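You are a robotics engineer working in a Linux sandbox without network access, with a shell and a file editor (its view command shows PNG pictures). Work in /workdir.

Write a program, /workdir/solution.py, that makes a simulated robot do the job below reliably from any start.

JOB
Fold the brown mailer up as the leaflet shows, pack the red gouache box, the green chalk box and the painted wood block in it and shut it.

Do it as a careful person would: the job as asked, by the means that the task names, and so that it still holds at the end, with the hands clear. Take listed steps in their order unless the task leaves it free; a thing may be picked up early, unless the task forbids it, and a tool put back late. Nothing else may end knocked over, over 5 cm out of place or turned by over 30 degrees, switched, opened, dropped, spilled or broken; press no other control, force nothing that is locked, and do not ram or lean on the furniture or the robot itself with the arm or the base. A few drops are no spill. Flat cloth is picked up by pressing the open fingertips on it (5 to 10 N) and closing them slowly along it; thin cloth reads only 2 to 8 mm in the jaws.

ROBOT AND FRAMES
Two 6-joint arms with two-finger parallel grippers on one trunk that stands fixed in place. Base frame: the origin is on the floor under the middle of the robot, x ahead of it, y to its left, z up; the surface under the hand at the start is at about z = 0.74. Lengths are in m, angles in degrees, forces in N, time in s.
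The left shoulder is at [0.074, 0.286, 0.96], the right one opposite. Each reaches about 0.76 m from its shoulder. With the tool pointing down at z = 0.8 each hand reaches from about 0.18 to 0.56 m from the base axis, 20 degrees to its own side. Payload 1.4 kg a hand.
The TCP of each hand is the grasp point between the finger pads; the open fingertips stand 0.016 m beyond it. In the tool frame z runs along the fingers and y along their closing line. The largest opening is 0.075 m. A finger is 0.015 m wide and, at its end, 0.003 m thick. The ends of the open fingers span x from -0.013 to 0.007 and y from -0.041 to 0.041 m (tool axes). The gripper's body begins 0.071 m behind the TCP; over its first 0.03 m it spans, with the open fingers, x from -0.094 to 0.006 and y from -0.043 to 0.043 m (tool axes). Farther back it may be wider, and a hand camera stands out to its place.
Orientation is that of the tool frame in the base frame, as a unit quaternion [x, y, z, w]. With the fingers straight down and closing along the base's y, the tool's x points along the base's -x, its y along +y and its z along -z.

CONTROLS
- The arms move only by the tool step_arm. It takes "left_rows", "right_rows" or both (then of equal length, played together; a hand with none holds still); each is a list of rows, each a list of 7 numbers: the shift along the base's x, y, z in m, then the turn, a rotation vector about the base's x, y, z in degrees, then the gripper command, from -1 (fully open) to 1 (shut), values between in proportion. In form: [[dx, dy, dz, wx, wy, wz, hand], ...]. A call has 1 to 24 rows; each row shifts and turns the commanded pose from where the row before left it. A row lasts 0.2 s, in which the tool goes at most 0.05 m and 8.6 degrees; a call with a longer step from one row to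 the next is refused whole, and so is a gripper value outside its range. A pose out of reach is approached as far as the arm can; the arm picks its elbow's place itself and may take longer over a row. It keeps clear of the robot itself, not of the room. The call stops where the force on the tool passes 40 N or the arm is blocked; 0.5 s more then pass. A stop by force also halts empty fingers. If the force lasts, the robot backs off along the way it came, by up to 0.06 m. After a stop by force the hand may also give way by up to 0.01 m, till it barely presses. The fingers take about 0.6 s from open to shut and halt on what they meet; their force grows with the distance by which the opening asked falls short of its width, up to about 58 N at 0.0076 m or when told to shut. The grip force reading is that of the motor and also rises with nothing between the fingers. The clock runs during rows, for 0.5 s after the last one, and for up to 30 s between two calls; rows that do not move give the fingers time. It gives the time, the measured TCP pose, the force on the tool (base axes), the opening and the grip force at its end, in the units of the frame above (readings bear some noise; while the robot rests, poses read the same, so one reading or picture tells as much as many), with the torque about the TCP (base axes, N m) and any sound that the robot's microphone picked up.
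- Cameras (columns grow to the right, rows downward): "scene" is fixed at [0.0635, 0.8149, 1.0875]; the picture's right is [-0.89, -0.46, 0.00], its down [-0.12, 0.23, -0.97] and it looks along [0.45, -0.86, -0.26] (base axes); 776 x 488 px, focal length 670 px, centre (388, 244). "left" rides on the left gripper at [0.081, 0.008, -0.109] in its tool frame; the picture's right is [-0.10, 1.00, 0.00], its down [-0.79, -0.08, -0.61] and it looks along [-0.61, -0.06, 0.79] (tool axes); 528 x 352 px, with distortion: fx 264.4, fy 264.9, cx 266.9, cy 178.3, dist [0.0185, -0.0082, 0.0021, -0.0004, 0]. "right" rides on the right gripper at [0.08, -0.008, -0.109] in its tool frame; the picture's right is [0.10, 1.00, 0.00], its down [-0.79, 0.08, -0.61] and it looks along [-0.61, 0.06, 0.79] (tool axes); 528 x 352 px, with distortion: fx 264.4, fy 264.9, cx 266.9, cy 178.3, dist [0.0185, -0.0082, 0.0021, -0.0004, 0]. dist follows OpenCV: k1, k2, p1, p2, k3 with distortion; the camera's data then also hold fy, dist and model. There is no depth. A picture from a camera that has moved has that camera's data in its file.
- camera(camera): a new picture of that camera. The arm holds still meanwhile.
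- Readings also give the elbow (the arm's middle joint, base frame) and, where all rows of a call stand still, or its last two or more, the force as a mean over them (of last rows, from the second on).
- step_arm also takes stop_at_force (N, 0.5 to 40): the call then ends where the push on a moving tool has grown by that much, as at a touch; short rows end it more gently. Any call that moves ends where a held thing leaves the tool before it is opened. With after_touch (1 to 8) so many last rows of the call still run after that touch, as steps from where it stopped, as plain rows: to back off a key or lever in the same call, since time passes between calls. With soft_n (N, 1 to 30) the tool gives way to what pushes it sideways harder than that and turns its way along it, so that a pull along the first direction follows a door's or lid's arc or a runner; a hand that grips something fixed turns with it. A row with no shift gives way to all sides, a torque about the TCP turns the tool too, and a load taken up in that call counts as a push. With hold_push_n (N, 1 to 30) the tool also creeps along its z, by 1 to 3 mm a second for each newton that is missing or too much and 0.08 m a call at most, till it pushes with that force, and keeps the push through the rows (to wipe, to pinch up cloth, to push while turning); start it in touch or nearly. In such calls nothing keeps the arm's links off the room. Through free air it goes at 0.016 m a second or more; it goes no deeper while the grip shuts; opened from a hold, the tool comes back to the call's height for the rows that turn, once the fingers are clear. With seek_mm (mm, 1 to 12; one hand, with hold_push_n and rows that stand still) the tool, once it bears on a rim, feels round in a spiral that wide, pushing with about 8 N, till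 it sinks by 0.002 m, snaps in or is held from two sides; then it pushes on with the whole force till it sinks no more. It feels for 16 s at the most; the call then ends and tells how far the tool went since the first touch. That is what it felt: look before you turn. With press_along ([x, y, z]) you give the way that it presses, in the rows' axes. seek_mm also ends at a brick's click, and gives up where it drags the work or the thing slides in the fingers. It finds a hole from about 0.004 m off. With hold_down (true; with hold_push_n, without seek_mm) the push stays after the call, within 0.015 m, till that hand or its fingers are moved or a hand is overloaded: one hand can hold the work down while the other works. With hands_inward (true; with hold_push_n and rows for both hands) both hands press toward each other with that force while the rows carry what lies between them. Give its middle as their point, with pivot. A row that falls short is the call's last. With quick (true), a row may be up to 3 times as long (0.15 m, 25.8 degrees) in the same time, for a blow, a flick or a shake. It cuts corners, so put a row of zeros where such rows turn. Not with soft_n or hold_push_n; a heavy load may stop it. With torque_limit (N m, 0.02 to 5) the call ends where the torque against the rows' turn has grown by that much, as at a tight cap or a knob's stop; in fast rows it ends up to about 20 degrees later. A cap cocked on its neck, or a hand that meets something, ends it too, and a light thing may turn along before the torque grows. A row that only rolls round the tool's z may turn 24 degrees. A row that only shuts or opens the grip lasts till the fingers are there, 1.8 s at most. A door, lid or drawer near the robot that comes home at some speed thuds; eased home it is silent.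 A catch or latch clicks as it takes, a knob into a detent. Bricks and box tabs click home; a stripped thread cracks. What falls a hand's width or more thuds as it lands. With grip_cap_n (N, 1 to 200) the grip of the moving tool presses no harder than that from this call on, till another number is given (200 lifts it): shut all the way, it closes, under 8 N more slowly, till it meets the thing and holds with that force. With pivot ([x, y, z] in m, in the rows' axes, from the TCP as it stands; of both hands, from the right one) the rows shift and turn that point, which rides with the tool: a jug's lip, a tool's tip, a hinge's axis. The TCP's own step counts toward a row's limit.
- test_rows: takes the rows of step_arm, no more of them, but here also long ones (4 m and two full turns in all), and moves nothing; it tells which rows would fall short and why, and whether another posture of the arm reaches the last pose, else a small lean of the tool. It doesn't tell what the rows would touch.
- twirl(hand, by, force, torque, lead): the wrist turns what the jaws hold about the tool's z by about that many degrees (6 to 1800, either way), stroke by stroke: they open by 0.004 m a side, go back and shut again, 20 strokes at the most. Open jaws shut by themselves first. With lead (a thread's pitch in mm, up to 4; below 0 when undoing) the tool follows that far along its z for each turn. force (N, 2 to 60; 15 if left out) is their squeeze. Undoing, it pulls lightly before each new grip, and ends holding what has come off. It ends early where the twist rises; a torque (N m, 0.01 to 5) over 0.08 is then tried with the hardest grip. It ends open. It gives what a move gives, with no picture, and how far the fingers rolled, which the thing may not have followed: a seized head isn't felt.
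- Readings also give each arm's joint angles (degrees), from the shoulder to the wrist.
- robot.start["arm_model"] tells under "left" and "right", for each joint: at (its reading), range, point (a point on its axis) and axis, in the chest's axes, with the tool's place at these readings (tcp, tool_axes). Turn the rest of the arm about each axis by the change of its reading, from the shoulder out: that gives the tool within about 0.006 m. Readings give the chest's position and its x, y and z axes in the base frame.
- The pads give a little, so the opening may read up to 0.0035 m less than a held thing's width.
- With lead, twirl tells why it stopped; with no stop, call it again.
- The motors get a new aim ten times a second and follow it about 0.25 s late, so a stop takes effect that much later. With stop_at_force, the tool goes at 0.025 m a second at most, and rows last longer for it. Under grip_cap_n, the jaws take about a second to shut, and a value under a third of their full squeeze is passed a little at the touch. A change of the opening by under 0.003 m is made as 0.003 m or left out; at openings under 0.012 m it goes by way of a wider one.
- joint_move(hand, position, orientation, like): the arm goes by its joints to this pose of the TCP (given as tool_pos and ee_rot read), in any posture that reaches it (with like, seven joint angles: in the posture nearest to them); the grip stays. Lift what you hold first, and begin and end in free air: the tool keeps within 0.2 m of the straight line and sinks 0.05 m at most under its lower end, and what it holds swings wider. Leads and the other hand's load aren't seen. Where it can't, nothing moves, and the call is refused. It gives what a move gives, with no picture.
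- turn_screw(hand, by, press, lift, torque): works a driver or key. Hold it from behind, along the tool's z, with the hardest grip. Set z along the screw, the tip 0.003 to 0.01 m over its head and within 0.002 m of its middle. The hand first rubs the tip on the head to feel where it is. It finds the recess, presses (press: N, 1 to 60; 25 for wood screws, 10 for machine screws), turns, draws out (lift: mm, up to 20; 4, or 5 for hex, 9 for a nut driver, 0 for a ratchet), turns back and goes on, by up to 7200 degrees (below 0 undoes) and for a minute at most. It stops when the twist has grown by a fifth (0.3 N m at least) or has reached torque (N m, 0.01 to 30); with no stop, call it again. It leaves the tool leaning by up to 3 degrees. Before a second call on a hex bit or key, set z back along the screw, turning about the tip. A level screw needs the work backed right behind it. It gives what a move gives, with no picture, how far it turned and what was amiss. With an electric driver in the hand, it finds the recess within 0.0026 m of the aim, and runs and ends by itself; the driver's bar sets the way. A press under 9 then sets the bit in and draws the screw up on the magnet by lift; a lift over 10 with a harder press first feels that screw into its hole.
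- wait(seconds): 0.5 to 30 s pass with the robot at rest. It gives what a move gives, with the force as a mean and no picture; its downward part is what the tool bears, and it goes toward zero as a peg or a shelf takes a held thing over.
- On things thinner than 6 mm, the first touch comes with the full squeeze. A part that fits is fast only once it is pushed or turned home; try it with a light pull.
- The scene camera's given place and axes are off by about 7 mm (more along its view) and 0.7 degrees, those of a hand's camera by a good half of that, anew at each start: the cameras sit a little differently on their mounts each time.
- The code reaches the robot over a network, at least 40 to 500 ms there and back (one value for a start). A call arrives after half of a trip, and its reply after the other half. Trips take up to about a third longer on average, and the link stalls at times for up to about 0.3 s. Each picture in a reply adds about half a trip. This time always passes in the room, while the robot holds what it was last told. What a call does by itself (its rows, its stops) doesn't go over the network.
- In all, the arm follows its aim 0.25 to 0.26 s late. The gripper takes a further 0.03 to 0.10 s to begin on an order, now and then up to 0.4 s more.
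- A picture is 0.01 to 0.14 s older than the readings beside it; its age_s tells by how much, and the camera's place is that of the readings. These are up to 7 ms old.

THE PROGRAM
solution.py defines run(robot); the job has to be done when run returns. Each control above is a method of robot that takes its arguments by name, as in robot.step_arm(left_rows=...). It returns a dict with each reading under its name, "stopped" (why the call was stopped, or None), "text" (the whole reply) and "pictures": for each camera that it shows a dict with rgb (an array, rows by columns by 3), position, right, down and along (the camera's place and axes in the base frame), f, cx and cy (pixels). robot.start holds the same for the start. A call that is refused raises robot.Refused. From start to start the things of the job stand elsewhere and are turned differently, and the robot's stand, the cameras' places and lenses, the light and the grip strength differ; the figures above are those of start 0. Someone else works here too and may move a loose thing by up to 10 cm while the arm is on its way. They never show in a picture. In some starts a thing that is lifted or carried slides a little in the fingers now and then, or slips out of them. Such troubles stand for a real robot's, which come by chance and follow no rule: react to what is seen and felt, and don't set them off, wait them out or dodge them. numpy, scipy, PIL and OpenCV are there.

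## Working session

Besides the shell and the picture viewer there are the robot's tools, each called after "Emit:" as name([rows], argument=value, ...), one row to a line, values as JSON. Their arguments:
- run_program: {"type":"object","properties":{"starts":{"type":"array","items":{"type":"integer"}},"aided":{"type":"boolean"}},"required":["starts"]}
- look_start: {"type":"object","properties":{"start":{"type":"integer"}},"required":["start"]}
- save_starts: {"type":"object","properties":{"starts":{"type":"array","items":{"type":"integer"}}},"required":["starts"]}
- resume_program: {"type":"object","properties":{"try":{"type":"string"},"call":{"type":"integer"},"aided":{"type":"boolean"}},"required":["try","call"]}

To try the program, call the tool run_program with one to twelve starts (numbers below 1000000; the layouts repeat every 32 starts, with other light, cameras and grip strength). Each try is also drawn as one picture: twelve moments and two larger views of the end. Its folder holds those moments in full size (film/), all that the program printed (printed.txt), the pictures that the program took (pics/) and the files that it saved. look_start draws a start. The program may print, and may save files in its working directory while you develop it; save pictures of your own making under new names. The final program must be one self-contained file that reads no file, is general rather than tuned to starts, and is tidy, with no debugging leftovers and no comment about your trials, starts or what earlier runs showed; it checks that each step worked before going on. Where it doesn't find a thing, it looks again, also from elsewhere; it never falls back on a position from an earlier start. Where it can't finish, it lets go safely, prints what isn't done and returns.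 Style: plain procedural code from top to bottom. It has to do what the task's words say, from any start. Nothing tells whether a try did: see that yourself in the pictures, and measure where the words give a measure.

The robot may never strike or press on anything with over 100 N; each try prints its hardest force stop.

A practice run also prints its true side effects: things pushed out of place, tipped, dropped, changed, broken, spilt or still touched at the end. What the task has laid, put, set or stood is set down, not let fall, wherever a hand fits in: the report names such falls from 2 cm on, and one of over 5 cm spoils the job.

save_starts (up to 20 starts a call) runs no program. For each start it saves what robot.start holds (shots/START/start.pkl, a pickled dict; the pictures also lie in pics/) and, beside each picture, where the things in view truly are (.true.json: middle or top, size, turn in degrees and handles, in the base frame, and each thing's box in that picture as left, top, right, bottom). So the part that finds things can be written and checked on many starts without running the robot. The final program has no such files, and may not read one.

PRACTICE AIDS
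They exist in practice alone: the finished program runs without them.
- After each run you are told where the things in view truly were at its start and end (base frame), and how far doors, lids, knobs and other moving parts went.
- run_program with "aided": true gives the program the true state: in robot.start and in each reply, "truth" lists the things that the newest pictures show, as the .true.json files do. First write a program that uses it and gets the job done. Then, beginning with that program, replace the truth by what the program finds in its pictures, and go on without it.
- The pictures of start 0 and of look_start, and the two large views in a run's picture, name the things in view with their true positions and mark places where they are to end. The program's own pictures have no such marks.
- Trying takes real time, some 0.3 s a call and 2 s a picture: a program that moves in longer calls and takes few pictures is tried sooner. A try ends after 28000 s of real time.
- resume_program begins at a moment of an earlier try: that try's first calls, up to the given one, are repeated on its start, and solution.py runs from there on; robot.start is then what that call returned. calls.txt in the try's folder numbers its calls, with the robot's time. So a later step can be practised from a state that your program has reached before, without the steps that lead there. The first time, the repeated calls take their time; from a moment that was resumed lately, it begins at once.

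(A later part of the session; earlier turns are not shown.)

```bash
cd /workdir; cat motion.py
```

```text
import re
import numpy as np
from scipy.spatial.transform import Rotation

HANDS = {1: 'left', -1: 'right'}       # a hand is named by the sign of y on its side
TABLE = 740.0
FINGER_TIP = 16.0
OPEN = 75.0
LIMITS = np.array([[-148, 173], [-88, 118], [2, 175], [-88, 88], [2, 178], [-118, 118.0]])
STIFFNESS = np.array([80, 80, 80, 10, 10, 10.0])
FRICTION_LAG = np.array([0.42, 0, 1.12, 1.45, 1.25, 1.1])       # degrees; the shoulder's grows with the arm's reach
FLANGE = np.array([[0, 0, 1.0], [0, 1, 0], [-1, 0, 0]])
PALM = np.array([6, 0, -87.0])
DOWN = np.diag([-1.0, 1, -1])
state = {}


def note(tag, hand=None): pass


class Trouble(Exception):
    pass


def sin(angle):
    return np.sin(np.radians(angle))


def cos(angle):
    return np.cos(np.radians(angle))


def rot_x(angle):
    c, s = cos(angle), sin(angle)
    return np.array([[1, 0, 0], [0, c, -s], [0, s, c]])


def rot_y(angle):
    c, s = cos(angle), sin(angle)
    return np.array([[c, 0, s], [0, 1, 0], [-s, 0, c]])


def rot_z(angle):
    c, s = cos(angle), sin(angle)
    return np.array([[c, -s, 0], [s, c, 0], [0, 0, 1]])


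def turn_vector(rot):
    return Rotation.from_matrix(rot).as_rotvec(degrees=True)


def turn_matrix(vector):
    return Rotation.from_rotvec(vector, degrees=True).as_matrix()


def wrap(angle, period=360):
    return (angle + period / 2) % period - period / 2


def forward(hand, q):
    rot = rot_z(-hand * q[0])
    pos = np.array([60, 300 * hand, 960.0]) + rot @ [20, 0, 0]
    rot = rot @ rot_y(q[1])
    pos = pos + rot @ [0, 0, 264]
    rot = rot @ rot_y(q[2] - 90)
    pos = pos + rot @ [245, 0, 60]
    rot = rot @ rot_y(q[3])
    pos = pos + rot @ [74, 0, 0]
    rot = rot @ rot_z(hand * (q[4] - 90)) @ rot_x(-hand * q[5])
    return pos + rot @ [166.3, 0, -44], rot @ FLANGE


def room_in_joints(q):
    return min((q - LIMITS[:, 0]).min(), (LIMITS[:, 1] - q).min())


def inverse(hand, pos, rot):
    wrist = pos - 166.3 * rot[:, 2] - 44 * rot[:, 0] - [60, 300 * hand, 960]
    azimuth = np.degrees(np.arctan2(wrist[1], wrist[0]))
    m = rot_z(-azimuth) @ rot @ FLANGE.T
    pitch, yaw, roll = np.degrees([np.arctan2(-m[2, 0], m[0, 0]), np.arcsin(m[1, 0]), np.arctan2(-m[1, 2], m[1, 1])])
    out, up = np.hypot(wrist[0], wrist[1]) - 20 - 74 * cos(pitch), wrist[2] + 74 * sin(pitch)
    span, forearm = np.hypot(out, up), np.hypot(245, 60)
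    rise = np.arctan2(up, out) + np.arccos(min(1, (264 ** 2 + span ** 2 - forearm ** 2) / (528 * span)))
    dip = np.degrees(np.arctan2(60, 245) - np.arctan2(up - 264 * np.sin(rise), out - 264 * np.cos(rise)))
    rise = np.degrees(rise)
    q = np.array([-hand * azimuth, 90 - rise, dip + rise, pitch - dip, 90 + hand * yaw, -hand * roll])
    return q, min(room_in_joints(q), 264 + forearm - span)


def tip_of(hand, q):
    pos, rot = forward(hand, q)
    return pos + FINGER_TIP * rot[:, 2], rot


def reading(hand, name):
    return np.array(state['reply'][HANDS[hand] + '_' + name])


def read_pose(hand):
    return 1000 * reading(hand, 'tool_pos'), Rotation.from_quat(reading(hand, 'ee_rot')).as_matrix()


def read_joints(hand):
    return inverse(hand, *read_pose(hand))[0]


def true_tip(hand, q):
    at, rot = tip_of(hand, q + state[hand]['offsets'])
    return at + state[hand]['shift'], rot


def read_tip(hand):
    return true_tip(hand, read_joints(hand))


def read_gap(hand):
    return 1000 * float(reading(hand, 'finger_gap'))


def start_from_readings(hand):
    arm = state[hand]
    at, rot = read_tip(hand)
    gap = arm['aim']['gap'] if 'aim' in arm else read_gap(hand)
    arm.update(command=(*read_pose(hand), gap), joints=read_joints(hand), heading=np.zeros(6))
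    arm['aim'] = dict(at=at, rot=rot, gap=gap, push=np.zeros(3), contact=np.zeros(3))


def path(hand, keys):
    points = [state[hand]['aim']]
    for key in keys:
        first = points[-1]
        last = {name: np.asarray(key.get(name, first[name]), float) for name in first}
        turn = turn_vector(last['rot'] @ first['rot'].T)
        rows = int(np.ceil(max(np.linalg.norm(last['at'] - first['at']) / key.get('step', 35), np.linalg.norm(turn) / 7,
                               abs(last['gap'] - first['gap']) / 25, key.get('rows', 1))))
        for t in np.arange(1, rows + 1) / rows:
            point = {name: first[name] + t * (last[name] - first[name]) for name in ('at', 'gap', 'push', 'contact')}
            points.append(dict(point, rot=turn_matrix(t * turn) @ first['rot']))
    return points[1:]


def joints_for(hand, at, rot):
    """Joint angles that put the fingertips at a place. Where a joint's range ends, the tool is tilted a little."""
    sideways = np.cross(at - [60, 300 * hand, 0], [0, 0, 1])
    for tilt in sorted(range(-15, 16), key=abs):
        tilted = turn_matrix(tilt * sideways / np.linalg.norm(sideways)) @ rot
        q, margin = inverse(hand, at - FINGER_TIP * tilted[:, 2], tilted)
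        margin = min(margin, room_in_joints(q - state[hand]['offsets']) - 2)
        if margin > 0:
            state['margin'] = min(state.get('margin', 99), margin - abs(tilt))
            return q
    raise Trouble('a place is out of reach of the %s arm %s %s %s' % (HANDS[hand], at.round(), q.round(), margin))


def command_for(hand, point):
    arm = state[hand]
    q = joints_for(hand, point['at'] - arm['shift'], point['rot'])
    contacts = np.array([at + rot @ point['contact'] for at, rot in (tip_of(hand, q + 0.01 * axis) for axis in np.eye(7, 6))])
    levers = (contacts[:6] - contacts[6]) / np.radians(0.01) / 1000
    q = q - arm['offsets']
    arm['heading'] = np.clip(arm['heading'] + (q - arm['joints']) / 0.25, -1, 1)
    arm['joints'], arm['aim'] = q, point
    reach = np.linalg.norm((point['at'] - 126 * point['rot'][:, 2])[:2] - [60, 300 * hand])
    lead = (FRICTION_LAG + [0, (reach - 50) / 210, 0, 0, 0, 0]) * arm['heading'] + np.degrees(levers @ point['push'] / STIFFNESS)
    return forward(hand, np.clip(q + lead, *(LIMITS + [0.3, -0.3]).T))


def rows_through(poses):
    """Rows that take each hand through its commanded poses, and for each row the number of the pose that it heads for."""
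    rows, targets = {hand: [] for hand in poses}, []
    for i in range(1, max(map(len, poses.values()))):
        steps = {}
        for hand, p in poses.items():
            a, b = p[min(i - 1, len(p) - 1)], p[min(i, len(p) - 1)]
            steps[hand] = (b[0] - a[0]) / 1000, turn_vector(b[1] @ a[1].T), np.clip(1 - 2 * b[2] / OPEN, -1, 1)
        parts = int(max(max(np.linalg.norm(shift) / 0.049, np.linalg.norm(turn) / 8.5) for shift, turn, _ in steps.values())) + 1
        targets += [i] * parts
        for hand, (shift, turn, grip) in steps.items():
            rows[hand] += [np.r_[shift / parts, turn / parts, grip].tolist()] * parts
    return rows, targets


def play(poses, options):
    """Gives the number of the pose at which the robot stopped, or None."""
    rows, targets = rows_through(poses)
    for first in range(0, len(targets), 24):
        reply = state['robot'].step_arm(**{HANDS[hand] + '_rows': rows[hand][first:first + 24] for hand in rows}, **options)
        state['reply'] = reply
        state['clicks'] = state.get('clicks', 0) + reply['text'].count('click')
        if reply['stopped'] or 'out of reach' in reply['text']:
            row = re.search(r'row (\d+)', reply['text'])
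            return targets[first + (int(row[1]) - 1 if row else 0)]


def between(first, last, count):
    turn = turn_vector(last[1] @ first[1].T)
    return [(first[0] + t * (last[0] - first[0]), turn_matrix(t * turn) @ first[1], last[2]) for t in np.linspace(0, 1, count + 1)]


def move_both(keys, **options):
    """A cap on the grip slows the fingers, so it is lifted unless they hold something.
    After a stop the robot takes its measured poses as commanded ones, so both hands go on from there."""
    if not any(state[hand]['aim']['gap'] == 0 and read_gap(hand) > 1.5 for hand in keys):
        options.setdefault('grip_cap_n', 200)
    poses = {hand: [state[hand]['command']] + [(*command_for(hand, point), point['gap']) for point in path(hand, keys[hand])] for hand in keys}
    for hand in keys:
        state[hand]['command'] = poses[hand][-1]
    for attempt in range(4):
        stop = play(poses, options)
        if stop is None:
            return
        reason = state['reply']['text'].split('\n')[-1]
        note('STOP ' + reason[:70])
        state['adrift'] = True
        if not state['reply']['stopped'] or (attempt and 'left the tool' not in reason):
            break
        rest = {hand: poses.get(hand, [])[stop:] or [state[hand]['command']] for hand in HANDS}
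        poses = {hand: between(read_pose(hand), rest[hand][0], 4) + rest[hand][1:] for hand in HANDS}
    for hand in HANDS:
        start_from_readings(hand)
    raise Trouble('a move was cut short: ' + reason)


def regain_command():
    """After a stop the commanded poses are known only roughly. In free air, a move by the joints sets them anew."""
    if state.pop('adrift', False):
        for hand in HANDS:
            pos, rot, _ = state[hand]['command']
            try:
                state['reply'] = state['robot'].joint_move(hand=HANDS[hand], position=(pos / 1000).tolist(), orientation=Rotation.from_matrix(rot).as_quat().tolist(),
                                                           like=reading(hand, 'joint angles').tolist())
            except state['robot'].Refused:
                state['adrift'] = True
            note('regain', hand)


def move(hand, *keys, **options):
    move_both({hand: keys}, **options)


def shut(hand, force):
    move(hand, dict(gap=0), dict(rows=3), grip_cap_n=force)


def pause(seconds):
    state['reply'] = state['robot'].wait(seconds=seconds)
```

```bash
cd /workdir; cat vision.py
```

```text
import cv2
from scipy.ndimage import map_coordinates
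from scipy.optimize import least_squares
from motion import *

CARD = 3.0
BACKLASH = np.array([0.15, 0.07, 0, 0.1, 0.1, 0.15])
FINGER = np.array([(6.5, 6.5, -9), (6.5, 3.0, 16), (6.5, 0.5, 16), (-5, 0.5, 16), (-19, 1.1, 4)])
# length, width, height, and the share of the top that shows the item's main colour
ITEMS = {'red gouache box': (78, 46, 17, 0.72), 'green chalk box': (72, 42, 16, 0.5), 'painted wood block': (66, 50, 16, 0.9)}
MAP_CORNER, MAP_CELL, MAP_SIZE = np.array([0.0, -700]), 3.0, (300, 500)


def mirrored(half):
    return half + [(-u, v) for u, v in half[::-1]]


def mailer_panels():
    """name: parent, a point of the crease, its axis, outline. In the flat blank u runs along the front wall and v towards the lid."""
    panels = {'base': (None, (0, 0), (1, 0), mirrored([(90.7, -56.5), (90.7, 56.5)])),
              'front': ('base', (0, -56.5), (-1, 0), mirrored([(88.5, -125.2), (88.5, -56.5)])),
              'back': ('base', (0, 56.5), (1, 0), mirrored([(88.5, 56.5), (88.5, 125.7)])),
              'lid': ('back', (0, 125.7), (1, 0), mirrored([(81, 125.7), (81, 235.3)])),
              'tuck': ('lid', (0, 235.3), (1, 0), mirrored([(77, 235.3), (77, 277), (74.5, 288), (66, 296), (55, 299)]))}
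    ear = [(87.4, 60), (141, 61), (141, 107), (118, 121), (87.4, 123)]
    for side in (1, -1):
        for name, parent, crease, outline in [
                ('front ear', 'front', 87.4, [(u, -v) for u, v in ear]), ('back ear', 'back', 87.4, ear),
                ('outer', 'base', 90.7, [(90.7, -57.7), (159.8, -57.7), (159.8, 57.7), (90.7, 57.7)]),
                ('top', ('outer', side), 159.8, [(159.8, -57.7), (166.7, -53.5), (166.7, 53.5), (159.8, 57.7)]),
                ('inner', ('top', side), 166.7, [(166.7, -53.5), (235, -50.6), (235, -40), (237.5, -38), (237.5, -20), (235, -18),
                                                 (235, 18), (237.5, 20), (237.5, 38), (235, 40), (235, 50.6), (166.7, 53.5)]),
                ('wing', 'lid', 79.7, [(79.7, 128), (99.5, 132.7), (109, 138.3), (118.3, 146.2), (130.4, 159.3), (142, 175.5), (142, 208), (79.7, 230)])]:
            panels[name, side] = (parent, (side * crease, 0), (0, -side), [(side * u, v) for u, v in outline])
    return panels


def along_edges(corners, spacing, shortest=0):
    points, directions = [], []
    for a, b in zip(corners, corners[1:]):
        length = np.linalg.norm(b - a)
        if length > shortest:
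            count = max(1, int(length / spacing))
            points += [a + (b - a) * (i + 0.5) / count for i in range(count)]
            directions += [(b - a) / length] * count
    return np.array(points), np.array(directions)


def panel_edges():
    """For points along all panel edges: the panel's number, the point, the edge's direction and the way out of the panel."""
    parts = []
    for i, corners in enumerate(CORNERS):
        points, directions = along_edges(np.vstack([corners, corners[:1]]), 5, shortest=10)
        outward = np.cross(directions, [0, 0, 1])
        outward *= np.sign(((points - corners.mean(0)) * outward).sum())
        parts.append((np.full(len(points), i), points, directions, outward))
    return [np.concatenate(part) for part in zip(*parts)]


PANELS = mailer_panels()
CORNERS = [np.c_[outline, np.zeros(len(outline))] for *_, outline in PANELS.values()]
EDGES = panel_edges()


def panel_frames(pose, folds):
    """Rotations and shifts that take each panel from the flat blank to its place in the room."""
    frames = {None: (rot_z(pose[2]), np.array([pose[0], pose[1], TABLE + CARD / 2]))}
    for name, (parent, point, axis, _) in PANELS.items():
        rot, shift = frames[parent]
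        folded = rot @ turn_matrix(np.multiply([*axis, 0], folds[name])) if folds.get(name) else rot
        frames[name] = folded, shift + (rot - folded) @ [*point, 0]
    return [np.array(part[1:]) for part in zip(*frames.values())]


def placed(frames, panel, points):
    return np.einsum('nij,nj->ni', frames[0][panel], points) + frames[1][panel]


def given_camera(shot):
    return 1000 * np.array(shot['position']), turn_matrix(turn_vector(np.array([shot['right'], shot['down'], shot['along']]).T))


def start_arm(hand):
    pos, rot = read_pose(hand)
    eye, axes = given_camera(state['reply']['pictures'][HANDS[hand]])
    mount = rot.T @ (eye - pos), rot.T @ axes
    state[hand] = dict(offsets=np.zeros(6), shift=np.zeros(3), mount=mount, given_mount=mount)
    start_from_readings(hand)


def picture_from(hand, shot):
    arm = state[hand]
    eye, axes = given_camera(shot)
    rot = axes @ arm['given_mount'][1].T
    joints = inverse(hand, eye - rot @ arm['given_mount'][0], rot)[0] - BACKLASH * arm['heading']
    rgb = cv2.GaussianBlur(shot['rgb'].astype(np.float32), (0, 0), 0.7)
    warmth = (rgb[..., 0] - rgb[..., 1]) / (rgb.sum(2) + 20)
    blueness = (rgb[..., 2] - rgb[..., 1]) / (rgb.sum(2) + 20)
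    if 'table_colour' not in arm:
        lit = rgb.mean(2) > 70
        green = lit & (warmth + blueness < np.percentile((warmth + blueness)[lit], 8) + 0.04)
        arm['table_colour'] = np.median(warmth[green]), np.median(blueness[green])
    return dict(hand=hand, joints=joints, gap=read_gap(hand), rgb=rgb,
                warmth=(warmth - arm['table_colour'][0]) / 0.105, blueness=(blueness - arm['table_colour'][1]) / 0.105,
                lens=(shot['f'], shot.get('fy', shot['f']), shot['cx'], shot['cy'], *shot.get('dist', [0] * 5)))


def take_picture(hand):
    return picture_from(hand, state['robot'].camera(camera=HANDS[hand])['pictures'][HANDS[hand]])


def mounted(mount, change):
    return mount[0] + change[3:6], turn_matrix(change[:3]) @ mount[1]


def camera_of(picture, arm=None):
    arm = arm or state[picture['hand']]
    pos, rot = forward(picture['hand'], picture['joints'] + arm['offsets'])
    return pos + arm['shift'] + rot @ arm['mount'][0], rot @ arm['mount'][1], picture['lens']


def project(camera, points):
    pos, axes, (fx, fy, cx, cy, k1, k2, p1, p2, _) = camera
    local = (points - pos) @ axes
    depth = np.maximum(local[..., 2], 1)
    x, y = local[..., 0] / depth, local[..., 1] / depth
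    r = np.minimum(x * x + y * y, 2.5)
    bend = 1 + k1 * r + k2 * r * r
    x, y = x * bend + 2 * p1 * x * y + p2 * (r + 2 * x * x), y * bend + p1 * (r + 2 * y * y) + 2 * p2 * x * y
    return np.stack([fx * x + cx, fy * y + cy], -1)


def sample(image, pixels):
    return map_coordinates(image, [pixels[..., 1], pixels[..., 0]], order=1, cval=np.nan)


def across(camera, points, directions, outward):
    """Pixels of points on edges, and there the picture's unit normals to the edges."""
    pixels = project(camera, points)
    normals = (project(camera, points + directions) - pixels)[:, ::-1] * [1, -1]
    normals /= np.linalg.norm(normals, axis=1, keepdims=True) + 1e-9
    return pixels, normals * np.sign(((project(camera, points + outward) - pixels) * normals).sum(1, keepdims=True))


def profiles(image, pixels, normals, reach):
    return sample(image, pixels[:, None] + np.arange(-reach - 3, reach + 3.1, 0.5)[:, None] * normals[:, None])


def steepest(values, allowed, reach):
    """Place and height of the steepest allowed rise in each profile."""
    rise = np.nan_to_num(values[:, 8:-4] - values[:, 4:-8])
    best = (rise * allowed).argmax(1).clip(1, rise.shape[1] - 2)
    rows = np.arange(len(best))
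    a, b, c = rise[rows, best - 1], rise[rows, best], rise[rows, best + 1]
    return (best + np.clip((c - a) / (2 * (2 * b - a - c) + 1e-9), -1, 1)) / 2 - reach, b * allowed[rows, best]


def misses(camera, points, pixels, normals):
    return ((project(camera, points) - pixels) * normals).sum(1)


def find_finger_edges(picture, mount, reach):
    parts = []
    for side in (1, -1):
        points, directions = along_edges((FINGER + [0, picture['gap'] / 2, 0]) * [1, side, 1], 2.5)
        parts.append((points, directions, (points - [0, side * (picture['gap'] / 2 + 3), -15]) / 20))
    points, directions, outward = [np.vstack(part) for part in zip(*parts)]
    pixels, normals = across((*mount, picture['lens']), points, directions, outward)
    values = profiles(picture['rgb'].mean(2), pixels, normals, reach)
    shift, height = steepest(values, (values[:, :-12] < 85) & (values[:, 12:] > 1.6 * values[:, :-12]), reach)
    return points[height > 15], (pixels + shift[:, None] * normals)[height > 15], normals[height > 15]


def silhouette(camera, frames, shape):
    mask = np.zeros(shape, np.uint8)
    for corners, rot, shift in zip(CORNERS, *frames):
        slab = np.vstack([corners + [0, 0, CARD / 2], corners - [0, 0, CARD / 2]]) @ rot.T + shift
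        cv2.fillConvexPoly(mask, cv2.convexHull(np.int32(8 * project(camera, slab).clip(-3000, 3000))), 1, shift=3)
    return mask


def find_outline(picture, camera, frames, reach):
    """Where the mailer's outline really stands out against the table: panel, point on it, pixel, normal."""
    panel, points, directions, outward = EDGES
    turned = (frames[0], 0 * frames[1])
    directions, outward = placed(turned, panel, directions), placed(turned, panel, outward)
    middle = placed(frames, panel, points)
    pixels, normals = across(camera, middle, directions, outward)
    face = np.sign(((project(camera, middle + frames[0][panel, :, 2]) - pixels) * normals).sum(1))
    points = points + np.outer(face, [0, 0, CARD / 2])
    pixels = project(camera, placed(frames, panel, points))
    covered = silhouette(camera, frames, picture['warmth'].shape).astype(np.float32)
    clear = sample(covered, pixels + 2.5 * normals) + sample(covered, pixels + 5 * normals) < 0.1
    values = -profiles(picture['warmth'], pixels[clear], normals[clear], reach)
    shift, height = steepest(values, (values[:, :-12] < -0.65) & (values[:, 12:] > -0.35), reach)
    found = np.flatnonzero(clear)[height > 0.3]
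    return panel[found], points[found], pixels[found] + shift[height > 0.3, None] * normals[found], normals[found]


def map_points(up=0):
    cells = np.moveaxis(np.indices(MAP_SIZE), 0, -1) * MAP_CELL + MAP_CORNER
    return np.dstack([cells, np.full(MAP_SIZE, TABLE + up)])


def map_mask(polygons):
    mask = np.zeros(MAP_SIZE, np.uint8)
    for corners in polygons:
        cv2.fillPoly(mask, [np.int32(8 * (corners[:, :2] - MAP_CORNER)[:, ::-1] / MAP_CELL)], 1, shift=3)
    return mask


def footprint(pose, folds={}):
    return map_mask([corners @ rot.T + shift for corners, rot, shift in zip(CORNERS, *panel_frames(pose, folds))])


def search_blank(picture):
    """Best match of the flat blank in one picture: score (1 is perfect) and pose."""
    pixels = project(camera_of(picture), map_points())
    warmth, light = sample(picture['warmth'], pixels), sample(picture['rgb'].mean(2), pixels)
    seen = np.float32(1.0 * ((abs(warmth - 1) < 0.45) & (light > 55)) - ((warmth < 0.3) & (light > 55)))
    half, middle, best = 110, np.array(MAP_SIZE) // 2, (-1, None)
    seen = np.pad(seen, half)
    for yaw in range(-180, 180, 4):
        inside = footprint([*(MAP_CORNER + middle * MAP_CELL), yaw])[middle[0] - half:middle[0] + half + 1, middle[1] - half:middle[1] + half + 1]
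        inner, rim = inside - cv2.erode(inside, np.ones((17, 17))), cv2.dilate(inside, np.ones((17, 17))) - inside
        template = np.float32(inner / inner.sum() + inside / inside.sum() - 2.0 * rim / rim.sum()) / 4
        _, score, _, (j, i) = cv2.minMaxLoc(cv2.matchTemplate(seen, template, cv2.TM_CCORR))
        if score > best[0]:
            best = score, np.array([*(MAP_CORNER + MAP_CELL * np.array([i, j])), yaw])
    return best


def calibrate(views, pose):
    """Fits both arms' joint offsets and places, their cameras' mounts and the blank's pose. views: a picture and a first guess of the pose in it."""
    def arms_of(x):
        return {hand: dict(offsets=own[:6], shift=own[12:], mount=mounted(state[hand]['given_mount'], own[6:12]))
                for hand, own in zip(HANDS, np.split(x[3:], 2))}

    def residuals(x):
        frames, arms, parts = panel_frames(x[:3], {}), arms_of(x), [x[3:] / np.tile(np.repeat([3, 3.5, 0.3, 3.5, 8], 3), 2)]
        for picture, (panel, points, *found), fingers in zip(pictures, outlines, finger_edges):
            arm = arms[picture['hand']]
            parts.append(0.3 * misses(camera_of(picture, arm), placed(frames, panel, points), *found))
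            parts.append(0.5 * misses((*arm['mount'], picture['lens']), *fingers))
        for picture in pictures[-2:]:
            arm = arms[picture['hand']]
            parts.append((forward(picture['hand'], picture['joints'] + arm['offsets'])[0] + arm['shift'] - forward(picture['hand'], picture['joints'])[0]) / 8)
        return np.concatenate(parts)

    x = np.r_[pose, np.zeros(30)]
    for reach, count in [(14, 2), (9, 2), (16, None), (9, None), (5, None), (3, None)]:
        pictures, arms = [picture for picture, _ in views[:count]], arms_of(x)
        outlines = [find_outline(picture, camera_of(picture, arms[picture['hand']]), panel_frames(guess if reach == 14 else x[:3], {}), reach)
                    for picture, guess in views[:count]]
        finger_edges = [find_finger_edges(picture, arms[picture['hand']]['mount'], reach) for picture in pictures]
        x = least_squares(residuals, x, loss='soft_l1', f_scale=max(reach / 8, 0.6), ftol=1e-4, x_scale='jac').x
    for hand, arm in arms_of(x).items():
        state[hand].update(arm)
    frames = panel_frames(x[:3], {})
    return x, [misses(camera_of(picture), placed(frames, panel, points), *found) for picture, (panel, points, *found) in zip(pictures, outlines)]


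def fit_mailer(pictures, pose, folds, loose={}, reaches=(16, 9, 5, 3), doubt=(15, 15, 5)):
    """Refines the pose and the loose creases (name: doubt in degrees). Also gives the number of outline points that agree."""
    first = np.r_[pose, [folds.get(name, 0) for name in loose]]
    cameras = [camera_of(picture) for picture in pictures]
    frames_of = lambda x: panel_frames(x[:3], {**folds, **dict(zip(loose, x[3:]))})

    def residuals(x):
        frames = frames_of(x)
        errors = [0.3 * misses(camera, placed(frames, panel, points), *found) for camera, (panel, points, *found) in zip(cameras, outlines)]
        return np.concatenate([(x - first) / np.r_[doubt, list(loose.values())], *errors])

    x = first
    for reach in reaches:
        outlines = [find_outline(picture, camera, frames_of(x), reach) for picture, camera in zip(pictures, cameras)]
        fit = least_squares(residuals, x, loss='soft_l1', f_scale=max(reach / 16, 0.4), ftol=1e-4)
        x = fit.x
    return x[:3], {**folds, **dict(zip(loose, x[3:]))}, int((abs(fit.fun[len(x):]) < 0.75).sum())


def card_coloured(picture):
    return (abs(picture['warmth'] - 1.15) < 0.55) & (picture['blueness'] < -0.22) & (picture['rgb'].mean(2) > 30)


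def bare_table(picture):
    return (abs(picture['warmth']) < 0.4) & (abs(picture['blueness']) < 0.3) & (picture['rgb'].mean(2) > 45)


def before_table(picture):
    """Pixels that have the table behind them. Elsewhere the floor and the furniture may look like card."""
    mask = np.zeros(picture['warmth'].shape, np.uint8)
    pos, axes, _ = camera = camera_of(picture)
    points = map_points()[state['table']]
    points = points[(points - pos) @ axes[:, 2] > 60]
    columns, rows = np.int32(project(camera, points).round()).T
    inside = (columns >= 0) & (columns < mask.shape[1]) & (rows >= 0) & (rows < mask.shape[0])
    mask[rows[inside], columns[inside]] = 1
    return cv2.morphologyEx(mask, cv2.MORPH_CLOSE, np.ones((9, 9))) > 0


def search_mailer(pictures, pose, folds, loose):
    """Coarse match of the mailer's silhouette, by its pose and the loose creases, starting from what is expected."""
    views = [(camera_of(picture), np.float32(card_coloured(picture) & before_table(picture)) - bare_table(picture)) for picture in pictures]
    expected = x = np.r_[[folds.get(name, 0) for name in loose], pose]

    def match(x):
        frames = panel_frames(x[-3:], {**folds, **dict(zip(loose, x))})
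        return sum(seen[silhouette(camera, frames, seen.shape) > 0].sum() for camera, seen in views) - 3 * abs(x - expected).sum()

    for step in (24, 12, 12, 6, 3):
        for i, way in enumerate(np.diag([1] * len(loose) + [1, 1, 0.3])):
            trials = x + np.outer(step * np.arange(-4, 5), way)
            x = max((trial for trial in trials if i >= len(loose) or -15 < trial[i] < 125), key=match, default=x)
    return x[-3:], {**folds, **dict(zip(loose, x))}


def table_seen(pictures):
    """Map of the places at which some picture shows the bare table."""
    seen = np.zeros(MAP_SIZE, bool)
    for picture in pictures:
        seen |= sample(np.float32(bare_table(picture)), project(camera_of(picture), map_points())) > 0.9
    return seen


def looks_like(item, picture):
    warmth, blueness, light = picture['warmth'], picture['blueness'], picture['rgb'].mean(2)
    if item == 'red gouache box':
        return (warmth > 2) & (blueness > -0.5) & (light > 25)
    if item == 'green chalk box':
        return (warmth < -0.6) & (blueness < 0.6) & (blueness > -0.8) & (light > 20)
    table = np.float32(bare_table(picture))
    table_light = cv2.GaussianBlur(light * table, (0, 0), 15) / (cv2.GaussianBlur(table, (0, 0), 15) + 0.01)
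    return (blueness > 0.3) & (blueness < 1.6) & (warmth < 0.9) & (light > np.maximum(0.7 * table_light, 60))


def search_item(item, picture, near, radius, floor=0):
    """Best match of an item's top around a place, if it lies this high above the table: score (1 is usual) and pose."""
    length, width, height, coloured = ITEMS[item]
    grid = lambda half: np.moveaxis(np.indices((2 * half + 1,) * 2) - half, 0, -1) * MAP_CELL
    cells = grid(int(radius / MAP_CELL) + 25) + near[:2]
    pixels = project(camera_of(picture), np.insert(cells, 2, TABLE + floor + height, axis=2))
    alike = np.nan_to_num(sample(np.float32(looks_like(item, picture)), pixels))
    foreign = alike + np.nan_to_num(sample(np.float32(~bare_table(picture)), pixels), nan=1) * (0 if floor else 0.5)
    best = -1, None
    for yaw in range(0, 180, 6):
        outside = (abs(grid(25) @ rot_z(yaw)[:2, :2]) - [length / 2, width / 2]).max(2)
        inside, rim = np.float32((outside < 0) * (1 + (outside > -9))), np.float32((outside > 3) & (outside < 27))
        scores = cv2.matchTemplate(alike, inside / inside.sum(), cv2.TM_CCORR) - cv2.matchTemplate(foreign, rim / rim.sum(), cv2.TM_CCORR)
        _, score, _, (j, i) = cv2.minMaxLoc(scores / coloured)
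        if score > best[0]:
            best = score, np.r_[cells[i + 25, j + 25], yaw]
    return best


def fit_item(item, picture, pose, floor=0):
    """Refines an item's pose on its outline. Also gives the share of the outline that agrees."""
    length, width, height, _ = ITEMS[item]
    corners = np.array([(1, 1, 0), (-1, 1, 0), (-1, -1, 0), (1, -1, 0), (1, 1, 0)]) * [length / 2, width / 2, 0]
    points, directions = along_edges(corners, 4)
    outward = np.cross(directions, [0, 0, 1])
    camera, colour = camera_of(picture), np.log(picture['rgb'] + 30)
    lying = lambda pose, points: points @ rot_z(pose[2]).T + [*pose[:2], TABLE + floor]
    points[:, 2] = height * (((camera[0] - lying(pose, points)) * (outward @ rot_z(pose[2]).T)).sum(1) < 0)
    for reach in (9, 5, 3):
        pixels, normals = across(camera, lying(pose, points), directions @ rot_z(pose[2]).T, outward @ rot_z(pose[2]).T)
        values = np.stack([profiles(colour[..., i], pixels, normals, reach) for i in range(3)], -1)
        values = values - values[:, -1:]
        values = -np.minimum(np.linalg.norm(values - 0.7 * values.mean(2, keepdims=True), axis=2), 0.4)
        shift, rise = steepest(values, values[:, 12:] > -0.08, reach)
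        found = rise > 0.04
        target = (pixels + shift[:, None] * normals)[found], normals[found]
        fit = least_squares(lambda x: np.r_[(x - pose) / 15, misses(camera, lying(x, points[found]), *target)], pose, loss='cauchy', f_scale=reach / 4)
        pose = fit.x
    return pose, (abs(fit.fun[3:]) < 2).sum() / len(points)
```

```bash
cd /workdir; sed -n 1,420p steps.py
```

```text
from vision import *

PACKING_PITCH = 33
TUCK_STOP = 113       # the tuck's angle at which it meets the folded wings


def place(hand, ahead, out, up):
    """Point given from the middle of the base panel: away from the robot, towards the hand's side, above the table."""
    x, y, yaw = state['box']
    return np.array([x, y, TABLE]) + rot_z(wrap(yaw, 90)) @ [ahead, hand * out, up]


def tool_axes(hand, lean, pitch=0, spin=0):
    """The body leans out to the hand's side by lean and back to the robot by pitch; spin turns the camera inwards."""
    return rot_x(-hand * lean) @ rot_y(-pitch) @ rot_z(hand * spin) @ DOWN


def key(hand, ahead, out, up, lean, pitch=0, spin=0, gap=0, finger=0, push=(0, 0, 0), contact=(0, 0, 0), tilt=0, **pace):
    """finger 1: the point is the tip of the outer finger, -1: of the inner one. push: ahead, out, up. tilt turns the tool as the lid turns in shutting."""
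    rot = rot_z(wrap(state['box'][2], 90)) @ rot_y(-tilt) @ tool_axes(hand, lean, pitch, spin)
    at = place(hand, ahead, out, up) - finger * hand * max(gap, 0) / 2 * rot[:, 1]
    return dict(at=at, rot=rot, gap=gap, push=place(hand, *push) - place(hand, 0, 0, 0), contact=contact, **pace)


def rise(hand, up=150):
    at = state[hand]['aim']['at']
    return [dict(push=np.zeros(3), at=at + [0, 0, 6]), dict(at=[at[0], at[1], max(TABLE + up, at[2] + 6)])]


def let_go(hand, gap=40, back=70):
    aim = state[hand]['aim']
    return [dict(gap=gap, push=np.zeros(3), rows=3), dict(at=aim['at'] - back * aim['rot'][:, 2])]


def aside(hand):
    return key(hand, -35, 200, 120, 20, 25)


def resting(hand):
    return dict(at=[350, 310 * hand, TABLE + 200], rot=tool_axes(hand, 10, 15))


def withdraw():
    """Lets go of whatever is held and takes both hands up and out of the way."""
    for hand in HANDS:
        state[hand]['aim']['gap'] = read_gap(hand)
        for keys in (lambda: let_go(hand, min(read_gap(hand) + 16, OPEN)), lambda: rise(hand, 255 if hand * read_tip(hand)[0][1] < 100 else 130),
                     lambda: [resting(hand)]):
            try:
                move(hand, *keys())
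            except Trouble as trouble:
                print(trouble)
    regain_command()


def need(fact, what):
    if not fact:
        raise Trouble(what)


def pinching(hand, layers):
    return abs(read_gap(hand) - CARD * layers) < 2.2


def persist(what, step, *arguments, tries=4):
    """A step looks first, does what is still missing and tells whether it found its work done."""
    for _ in range(tries + 1):
        try:
            if step(*arguments):
                return
        except Trouble as trouble:
            print('Trying again:', trouble)
            withdraw()
    raise Trouble(what)


def look_with_both(x, y, out, up, lean, pitch, spin, gap=OPEN):
    move_both({hand: [dict(at=[x, y + hand * out, TABLE + up], rot=tool_axes(hand, lean, pitch, spin), gap=gap, push=np.zeros(3))] for hand in HANDS})
    return [take_picture(hand) for hand in HANDS]


def survey():
    """Finds the blank and calibrates both arms on its outline."""
    best = {hand: (0, None, None) for hand in HANDS}
    for view in [(340, 40, 190, 200, 0, 0, -50), (380, 40, 260, 190, 0, 0, -85), (310, 40, 150, 200, 0, 0, 0)]:
        for picture in look_with_both(*view):
            score, pose = search_blank(picture)
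            if score > best[picture['hand']][0]:
                best[picture['hand']] = score, picture, pose
        if min(score for score, *_ in best.values()) > 0.5:
            break
    need(min(score for score, *_ in best.values()) > 0.35, 'the flat mailer was not found')
    views = [best[hand][1:] for hand in HANDS]
    pose = views[0][1]
    middle = pose[:2] + rot_z(pose[2])[:2, 1] * 60
    x, y = np.clip(middle[0], 370, 420), np.clip(middle[1], -30, 90)
    for ahead, *view in [(-30, 120, 130, 35, 0, 0, 40), (20, 150, 130, 10, -5, -70, 0), (-40, 110, 110, 15, 15, -25, 20),
                         (10, 110, 110, 45, -10, 20, 60), (-30, 110, 60, 40, 5, -10, 0), (30, 170, 70, 5, 20, -80, 0),
                         (20, 130, 170, 20, 10, -45, 75), (-20, 190, 60, 0, 0, -20, 30), (-10, 150, 90, 15, -5, -40, 0)]:
        views += [(picture, None) for picture in look_with_both(x + ahead, y, *view)]
    x, errors = calibrate(views, pose)
    state.update(box=x[:3], folds={}, items={}, table=table_seen([picture for picture, _ in views]))
    for hand in HANDS:
        arm = state[hand]
        arm['aim']['at'], arm['aim']['rot'] = true_tip(hand, arm['joints'])
    note('survey')


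def find_items(items, views=1):
    """Looks over both sides of the table, from one place after the other, until these items are found."""
    best = {item: (0.6, None) for item in items}
    for count, view in enumerate([(300, 0, 340, 200, 0, 0, 0), (390, 0, 250, 200, 0, 0, 65), (420, 0, 400, 170, 0, 0, -70), (300, 0, 220, 170, 0, 10, -15)], 1):
        pictures = look_with_both(*view)
        state['table'] |= table_seen(pictures)
        for item in items:
            for picture in pictures:
                score, pose = search_item(item, picture, [410, 300 * picture['hand']], 290)
                if score > best[item][0]:
                    best[item] = score, fit_item(item, picture, pose)[0]
        if count >= views and min(score for score, _ in best.values()) > 0.7:
            break
    for item, (_, pose) in best.items():
        need(pose is not None, 'the %s was not found' % item)
        state['items'][item] = pose
    state['found'] = best


def grip_axes(heading, pitch):
    return rot_z(heading) @ rot_y(-pitch) @ DOWN


def over_item(pose, heading, pitch, up, gap, back=0, **pace):
    return dict(at=[pose[0] - back * cos(heading), pose[1] - back * sin(heading), TABLE + up], rot=grip_axes(heading, pitch), gap=gap, push=np.zeros(3), **pace)


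def room_at_item(hand, pose, heading, pitch):
    """The least room that the arm has in reaching down to an item: in its joints, beside the robot's platform and beside the standing box."""
    room = []
    for point in over_item(pose, heading, pitch, 7, 0), over_item(pose, heading, pitch, 55, 0, 20):
        parts = point['at'] + np.array([(89, 0, -136), (-44, 0, -182), (-90, 0, -80)]) @ point['rot'].T
        room += [inverse(hand, point['at'] - FINGER_TIP * point['rot'][:, 2], point['rot'])[1] - 8,
                 np.hypot(np.maximum(parts[:, 0] - 150, 0), np.maximum(parts[:, 2] - 893, 0)).min() - 45]
        if state['folds']:
            room.append(np.linalg.norm(np.maximum(abs(parts[:, :2] - state['box'][:2]) - [62, 145], 0), axis=1).min() - 40)
    return min(room)


def grip_for(pose):
    """Hand, heading and pitch for taking an item by its long sides, with the pitch for packing if there is room."""
    hand = 1 if pose[1] > 0 else -1
    grips = [(heading, pitch, room_at_item(hand, pose, heading, pitch)) for pitch in range(PACKING_PITCH, -30, -6) for heading in wrap(pose[2] + np.array([0, 180]))]
    heading, pitch, _ = max(grips, key=lambda grip: (min(grip[2], 0), grip[1], grip[2]))
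    return hand, heading, pitch


def holding(hand, item):
    return abs(read_gap(hand) - ITEMS[item][1] + 1) < 5


def pick_up(item):
    """Looks at the item from just above until it lies where the hand expects it, then takes it a little off the table."""
    for _ in range(7):
        pose = state['items'][item]
        hand, heading, pitch = grip_for(pose)
        move(-hand, *rise(-hand, 130), resting(-hand))
        open_table = np.clip(pose[0], 360, 520), hand * np.clip(hand * pose[1], 330, 420)
        move(hand, *rise(hand, 55), over_item(open_table, heading / 2, 15, 110, OPEN), over_item(pose, heading, pitch, 55, OPEN, 20), dict(rows=2))
        picture = take_picture(hand)
        score, seen = search_item(item, picture, pose, 130)
        if score < 0.6:
            move(hand, *rise(hand))
            find_items([item])
            continue
        state['items'][item] = seen = fit_item(item, picture, seen)[0]
        note('hover', hand); state['hovered'](item, score, picture)
        if np.hypot(*(seen - pose)[:2]) > 15 or abs(wrap(seen[2] - heading, 180)) > 8:
            continue
        heading += wrap(seen[2] - heading, 180)
        over = lambda *height_and_gap, **pace: over_item(seen, heading, pitch, *height_and_gap, **pace)
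        move(hand, over(28, OPEN, rows=3), over(7, OPEN, step=4), over(7, OPEN, rows=2), over(7, 0), dict(rows=6), grip_cap_n=12)
        note('grasp', hand)
        if holding(hand, item):
            move(hand, over(35, 0, rows=3), over_item(open_table, heading / 2, pitch, 35, 0, step=25))
            if holding(hand, item):
                return hand, heading, pitch
        move(hand, dict(gap=OPEN))
    raise Trouble('the %s could not be picked up' % item)


def distance_from(mask):
    return MAP_CELL * cv2.distanceTransform(np.uint8(mask == 0), cv2.DIST_L2, 3)


def distance_to(pose):
    return np.linalg.norm(map_points()[..., :2] - pose[:2], axis=2)


def put_aside(item, hand, heading, pitch):
    """Sets the item down on a free place beside the work, lying so that it can be taken for packing."""
    room = distance_from(state['work area'] | ~state['table'])
    for other, pose in state['items'].items():
        if other != item:
            room = np.minimum(room, distance_to(pose) - 45)
    points = map_points()[::3, ::3].reshape(-1, 3)
    merit = 6 * np.minimum(room[::3, ::3].ravel(), 65) - np.linalg.norm(points[:, :2] - [400, 370 * hand], axis=1)
    spots = (points[i] * [1, 1, 0] for i in np.argsort(-merit)[:1500])
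    spot = next((spot for spot in spots if min(room_at_item(hand, spot, 0, tilt) for tilt in (pitch, PACKING_PITCH)) > 4), state['items'][item])
    move(hand, over_item(spot, 0, pitch, 35, 0, step=25))
    carried = holding(hand, item)
    move(hand, over_item(spot, 0, pitch, 16, 0, rows=2), over_item(spot, 0, pitch, 5, 0, step=3), dict(rows=2), dict(gap=OPEN), over_item(spot, 0, pitch, 120, OPEN))
    note('parked', hand)
    state['items'][item] = spot
    if not carried:
        find_items([item])


def blank_route():
    """Poses that take the blank crosswise, with the lid before one hand and the front wall before the other."""
    pose, hand, far = state['box'], state['lid_hand'], state['far']
    change = np.r_[[np.clip(far - 245, 355, 400), 20 - 70 * hand] - pose[:2], wrap(90 - 90 * hand - pose[2])]
    poses = pose + np.outer(np.linspace(0, 1, 4 + int(max(abs(change[2]) / 3, np.hypot(*change[:2]) / 8))), change)
    corners = np.vstack(CORNERS)[:, :2]
    for later in poses[1:]:
        later[0] -= max(0, on_blank(later, corners)[:, 0].max() - max(far, on_blank(pose, corners)[:, 0].max()))
    return poses


def clear_work_area():
    find_items(ITEMS, views=2)
    x, y, _ = np.moveaxis(map_points(), -1, 0)
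    state['edge'] = x[cv2.erode(np.uint8(state['table']), np.ones((7, 15))).sum(1) > 20].min() - 3 * MAP_CELL
    state['table'] |= (footprint(state['box']) > 0) | (np.min([distance_to(pose) for pose in state['items'].values()], 0) < 70)
    state['table'] = cv2.morphologyEx(np.uint8(state['table']), cv2.MORPH_CLOSE, np.ones((13, 13))) * (x > state['edge']) > 0
    state['far'] = x[~state['table'] & (x > 560) & (abs(y - 20) < 170)].min(initial=800) - 15
    state['lid_hand'] = 1 if cos(state['box'][2]) > 0 else -1
    state['work area'] = sum(footprint(pose) for pose in blank_route()) + (np.hypot(x - 392, y) < 245) + ((abs(x - 385) < 80) & (abs(y) < 285)) > 0
    room = distance_from(state['work area'])
    state['surveyed']()
    for item, pose in list(state['items'].items()):
        if room[distance_to(pose) < MAP_CELL].min(initial=999) < 55:
            put_aside(item, *pick_up(item))


def look_at_blank(guess):
    middle = guess[:2] + rot_z(guess[2])[:2, 1] * 60
    pictures = look_with_both(np.clip(middle[0] - 50, 310, 400), np.clip(middle[1], -30, 90), 130, 190, 5, 0, -20, 0)
    pose, _, agreeing = fit_mailer(pictures, guess, {}, reaches=(30, 20, 12, 6, 3), doubt=(40, 40, 15))
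    if agreeing < 150:
        pose, _, agreeing = fit_mailer(pictures, max(map(search_blank, pictures), key=lambda match: match[0])[1], {})
    need(agreeing > 100, 'the flat mailer was lost from sight')
    state['box'] = pose
    note('seen %d' % agreeing)


def on_blank(pose, points):
    return np.asarray(points) @ rot_z(pose[2])[:2, :2].T + pose[:2]


def drag_blank(poses):
    """Two fingertips press on the blank, far apart, and take it through these poses."""
    spots = np.array([(side * u, v) for side in (1, -1) for u, v in [(113, -90), (113, 90), (108, 185), (125, 0), (200, 0)]])
    tracks = np.array([on_blank(pose, spots) for pose in poses])
    apart = tracks[:, :, None] - tracks[:, None]
    cost = {hand: (np.maximum(max(240, state['edge'] + 20) - tracks[..., 0], 0) + np.maximum(np.hypot(tracks[..., 0] - 60, tracks[..., 1] - 300 * hand) - 510, 0)).max(0)
            for hand in HANDS}
    merit = np.minimum(apart[..., 1].min(0), 260) - 4 * (cost[1][:, None] + cost[-1])
    chosen = dict(zip(HANDS, np.unravel_index(merit.argmax(), merit.shape)))

    def touch(hand, i, up, force=0, pull=(0, 0), **pace):
        x, y = tracks[i, chosen[hand]]
        rot = tool_axes(hand, np.clip(22 - hand * y / 12, 0, 25), np.clip((x - 330) / 8, 0, 25), np.clip(x - 340, -70, 0))
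        return dict(at=[x, y, TABLE + up], rot=rot, gap=0, push=[*pull, -force], **pace)

    def pulling(hand, i):
        way = tracks[i, chosen[hand]] - tracks[i - 1, chosen[hand]]
        return touch(hand, i, CARD, 8, 3.5 * way / (np.linalg.norm(way) + 0.3) + extra[hand])

    move_both({hand: [touch(hand, 0, 70), touch(hand, 0, 25), touch(hand, 0, 12, rows=2), touch(hand, 0, CARD, step=3), touch(hand, 0, CARD, 8, rows=3)] for hand in HANDS})
    extra = {hand: np.zeros(2) for hand in HANDS}
    for part in np.array_split(np.arange(1, len(poses)), 3) + [[-1, -1]]:
        move_both({hand: [pulling(hand, i) for i in part] for hand in HANDS})
        for hand in HANDS:
            extra[hand] = np.clip(extra[hand] + 0.12 * (state[hand]['aim']['at'] - read_tip(hand)[0])[:2], -3, 3)
    note('drag', 2)
    move_both({hand: [touch(hand, -1, CARD, 3, rows=2), touch(hand, -1, 10), touch(hand, -1, 70)] for hand in HANDS})
    state['box'] = poses[-1]


def turn_blank():
    for _ in range(6):
        look_at_blank(state['box'])
        poses = blank_route()
        turn, shift = abs(poses[-1, 2] - poses[0, 2]), np.hypot(*(poses[-1] - poses[0])[:2])
        if turn < 4 and shift < 15:
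            return True
        drag_blank(poses[:int(np.ceil(len(poses) / np.ceil(max(turn / 50, shift / 130))))])


def look_at_box(loose, views=((-15, 150, 175, 3, 0, -85, OPEN), (-70, 150, 170, 10, 15, -50)), farther={}):
    """Finds the mailer anew and gives the angles of the loose creases. A hand may stand farther out than the view says."""
    pictures, fits = [], []
    for ahead, out, *view in views:
        move_both({hand: [key(hand, ahead, out + farther.get(hand, 0), *view)] for hand in HANDS})
        pictures += [take_picture(hand) for hand in HANDS]
    regain_command()
    for shift in [(0, 0, 0)] + [(80 * cos(angle), 80 * sin(angle), 0) for angle in range(0, 360, 45)]:
        pose = search_mailer(pictures, state['box'] + shift, state['folds'], [])[0] if any(shift) else state['box']
        fits.append(fit_mailer(pictures, *search_mailer(pictures, pose, state['folds'], loose), dict.fromkeys(loose, 8)))
        if fits[-1][2] > 75 * len(pictures):
            break
    pose, folds, agreeing = max(fits, key=lambda fit: fit[2])
    pose, folds = state['looked'](pictures, loose, pose, folds, agreeing, len(fits))
    need(agreeing > 30 * len(pictures), 'the mailer was lost from sight')
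    state.update(box=pose, folds=folds)
    return [folds[name] for name in loose]


def hold(hand, ahead, out, lean, pitch=0, spin=0, force=15, over=110):
    k = lambda up, **more: key(hand, ahead, out, up, lean, pitch, spin, **more)
    return [k(over), k(25), k(12, rows=2), k(CARD, step=3), k(CARD, push=(0, 0, -force), rows=3)]


def trailing(hand):
    """How far the fingertips are from their aim: ahead, out, up."""
    return (read_tip(hand)[0] - state[hand]['aim']['at']) @ rot_z(wrap(state['box'][2], 90)) * [1, hand, 1]


def lift_edge(hand, ahead, hinge, length, pitch=0, top=68):
    """Presses a finger's pad against the edge of a flat flap and takes it up, so that it stays off the table."""
    edge = hinge + length
    k = lambda out, up, lean=10, **more: key(hand, ahead, out, up + 6 * sin(pitch), lean, pitch, gap=60, finger=1, **more)

    def arc(a, force=12, **pace):
        return k(hinge + length * cos(a), length * sin(a) + min(floor, 0), 10 - min(a, 26), push=(0, -force * cos(a), -force * sin(a) / 2), **pace)

    for _ in range(4):
        move(hand, k(edge + 16, 45), k(edge + 16, 20), k(edge + 16, 7, rows=2), k(edge + 16, 0, step=3), k(edge + 16, 0, push=(0, 0, -7), rows=3),
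             k(edge, 0, push=(0, -6, -7), step=3), k(edge, 0, push=(0, -12, -6), rows=4))
        note('press', hand)
        floor = trailing(hand)[2]
        if trailing(hand)[1] > -16:
            move(hand, arc(1, rows=4), arc(14, rows=8), arc(28, rows=4))
        if trailing(hand)[1] > -20:
            move(hand, *[arc(a, np.interp(a, [28, 60], [12, 8])) for a in range(32, top + 1, 4)])
        note('top', hand)
        lifted = np.linalg.norm(trailing(hand)) < 20
        move(hand, dict(push=np.zeros(3), rows=3), k(edge + 16, 50, rows=4))
        if lifted:
            return
    raise Trouble('the edge of a flap could not be lifted')


def settle(hand):
    """Leans harder by as much as the fingertips trail their aim."""
    aim = state[hand]['aim']
    move(hand, dict(push=aim['push'] + np.clip((aim['at'] - read_tip(hand)[0]) * [0.3, 0.3, 0.5], -4, 4), rows=2))


def look_at_walls():
    return look_at_box(['front', 'back'], [(-70, 190, 190, 15, 15, -50)], {state['lid_hand']: 100})


def start_front_wall():
    """Lifts the front wall's edge off the table, so that a finger can get under it later."""
    hand = state['lid_hand']
    if state['folds'].get('front') and look_at_walls()[0] > 12:
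        return True
    move_both({hand: hold(hand, 10, 10, 42, force=20), -hand: [key(-hand, 25, 150, 120, 8, gap=60)]})
    lift_edge(-hand, 25, 56.5, 68.5)
    move(hand, *rise(hand, 60))
    state['folds']['front'] = 20


def on_wall(hand, angle, lean, reach=52, **more):
    """Shut fingertips on the outside of the front or back wall as it stands at this angle."""
    return key(hand, 20, 56.5 + reach * cos(angle) + 3 * sin(angle), 1.5 + reach * sin(angle) - 3 * cos(angle), lean, **more)


def overfold_wall(hand, first, leans):
    """Folds a wall far past upright, as it springs back by about two fifths."""
    lean = lambda angle: np.interp(angle, [40, 95], leans)
    move(hand, *[on_wall(hand, a, lean(a), push=np.interp(a, [30, 140], [0, 4]) * np.array([0, -sin(a), cos(a)])) for a in np.linspace(first, 142, 13)])
    pause(5)
    note('dwelt', hand)
    move(hand, *[on_wall(hand, a, leans[1]) for a in np.linspace(142, 70, 8)[1:]])


def pull_lid_up(hand):
    """Takes the tuck and pulls the lid and the back wall up with it, so that they stay off the table."""
    def holding_tuck(back, slope, gap=0, beyond=0, pull=2, **pace):
        out, up = 56.5 + 178.8 * cos(back) + (44 + beyond) * cos(slope), 1.5 + 178.8 * sin(back) + (44 + beyond) * sin(slope)
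        return key(hand, 0, out, up, 90 - slope, 20, gap=gap, push=(0, pull * cos(back), pull * sin(back)), **pace)

    move_both({hand: [key(hand, 0, 320, 90, 10)], -hand: [key(-hand, 0, 130, 100, 20)]})
    move(-hand, *hold(-hand, -20, -165, 38, force=20, over=80))
    lift_edge(hand, 0, 235.3, 63.7)
    move(-hand, *rise(-hand, 40), *hold(-hand, 0, 25, 55, force=18, over=70))
    move(hand, holding_tuck(0, 42, 70, 61, 0), holding_tuck(0, 42, 70, 4, 0, step=12), holding_tuck(0, 42, 10, pull=0, rows=6))
    shut(hand, 25)
    note('pinch', hand)
    need(pinching(hand, 1), 'the fingers missed the tuck')
    move(hand, *[holding_tuck(*shape) for shape in np.linspace((0, 42), (85, 72), 17)[1:]])
    note('up', hand)
    pause(2)
    move(hand, *[holding_tuck(*shape, pull=1) for shape in np.linspace((85, 72), (45, 52), 7)[1:]], holding_tuck(45, 52, 40, pull=0, rows=4), holding_tuck(45, 52, 40, 45, 0))
    note('let go', hand)


def fold_back_wall():
    hand = state['lid_hand']
    angle = state['folds'].get('back', 0) > 10 and look_at_walls()[1]
    if angle > 70:
        return True
    state['folds'].update(back=81, tuck=8)
    if angle < 10:
        pull_lid_up(hand)
    else:
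        move(-hand, *hold(-hand, 0, 25, 55, force=18, over=90))
    move(hand, key(hand, 10, 325, 150, 45), key(hand, 10, 310, 36, 60), key(hand, 10, 200, 24, 62), on_wall(hand, 35, 62, step=12))
    note('under', hand)
```

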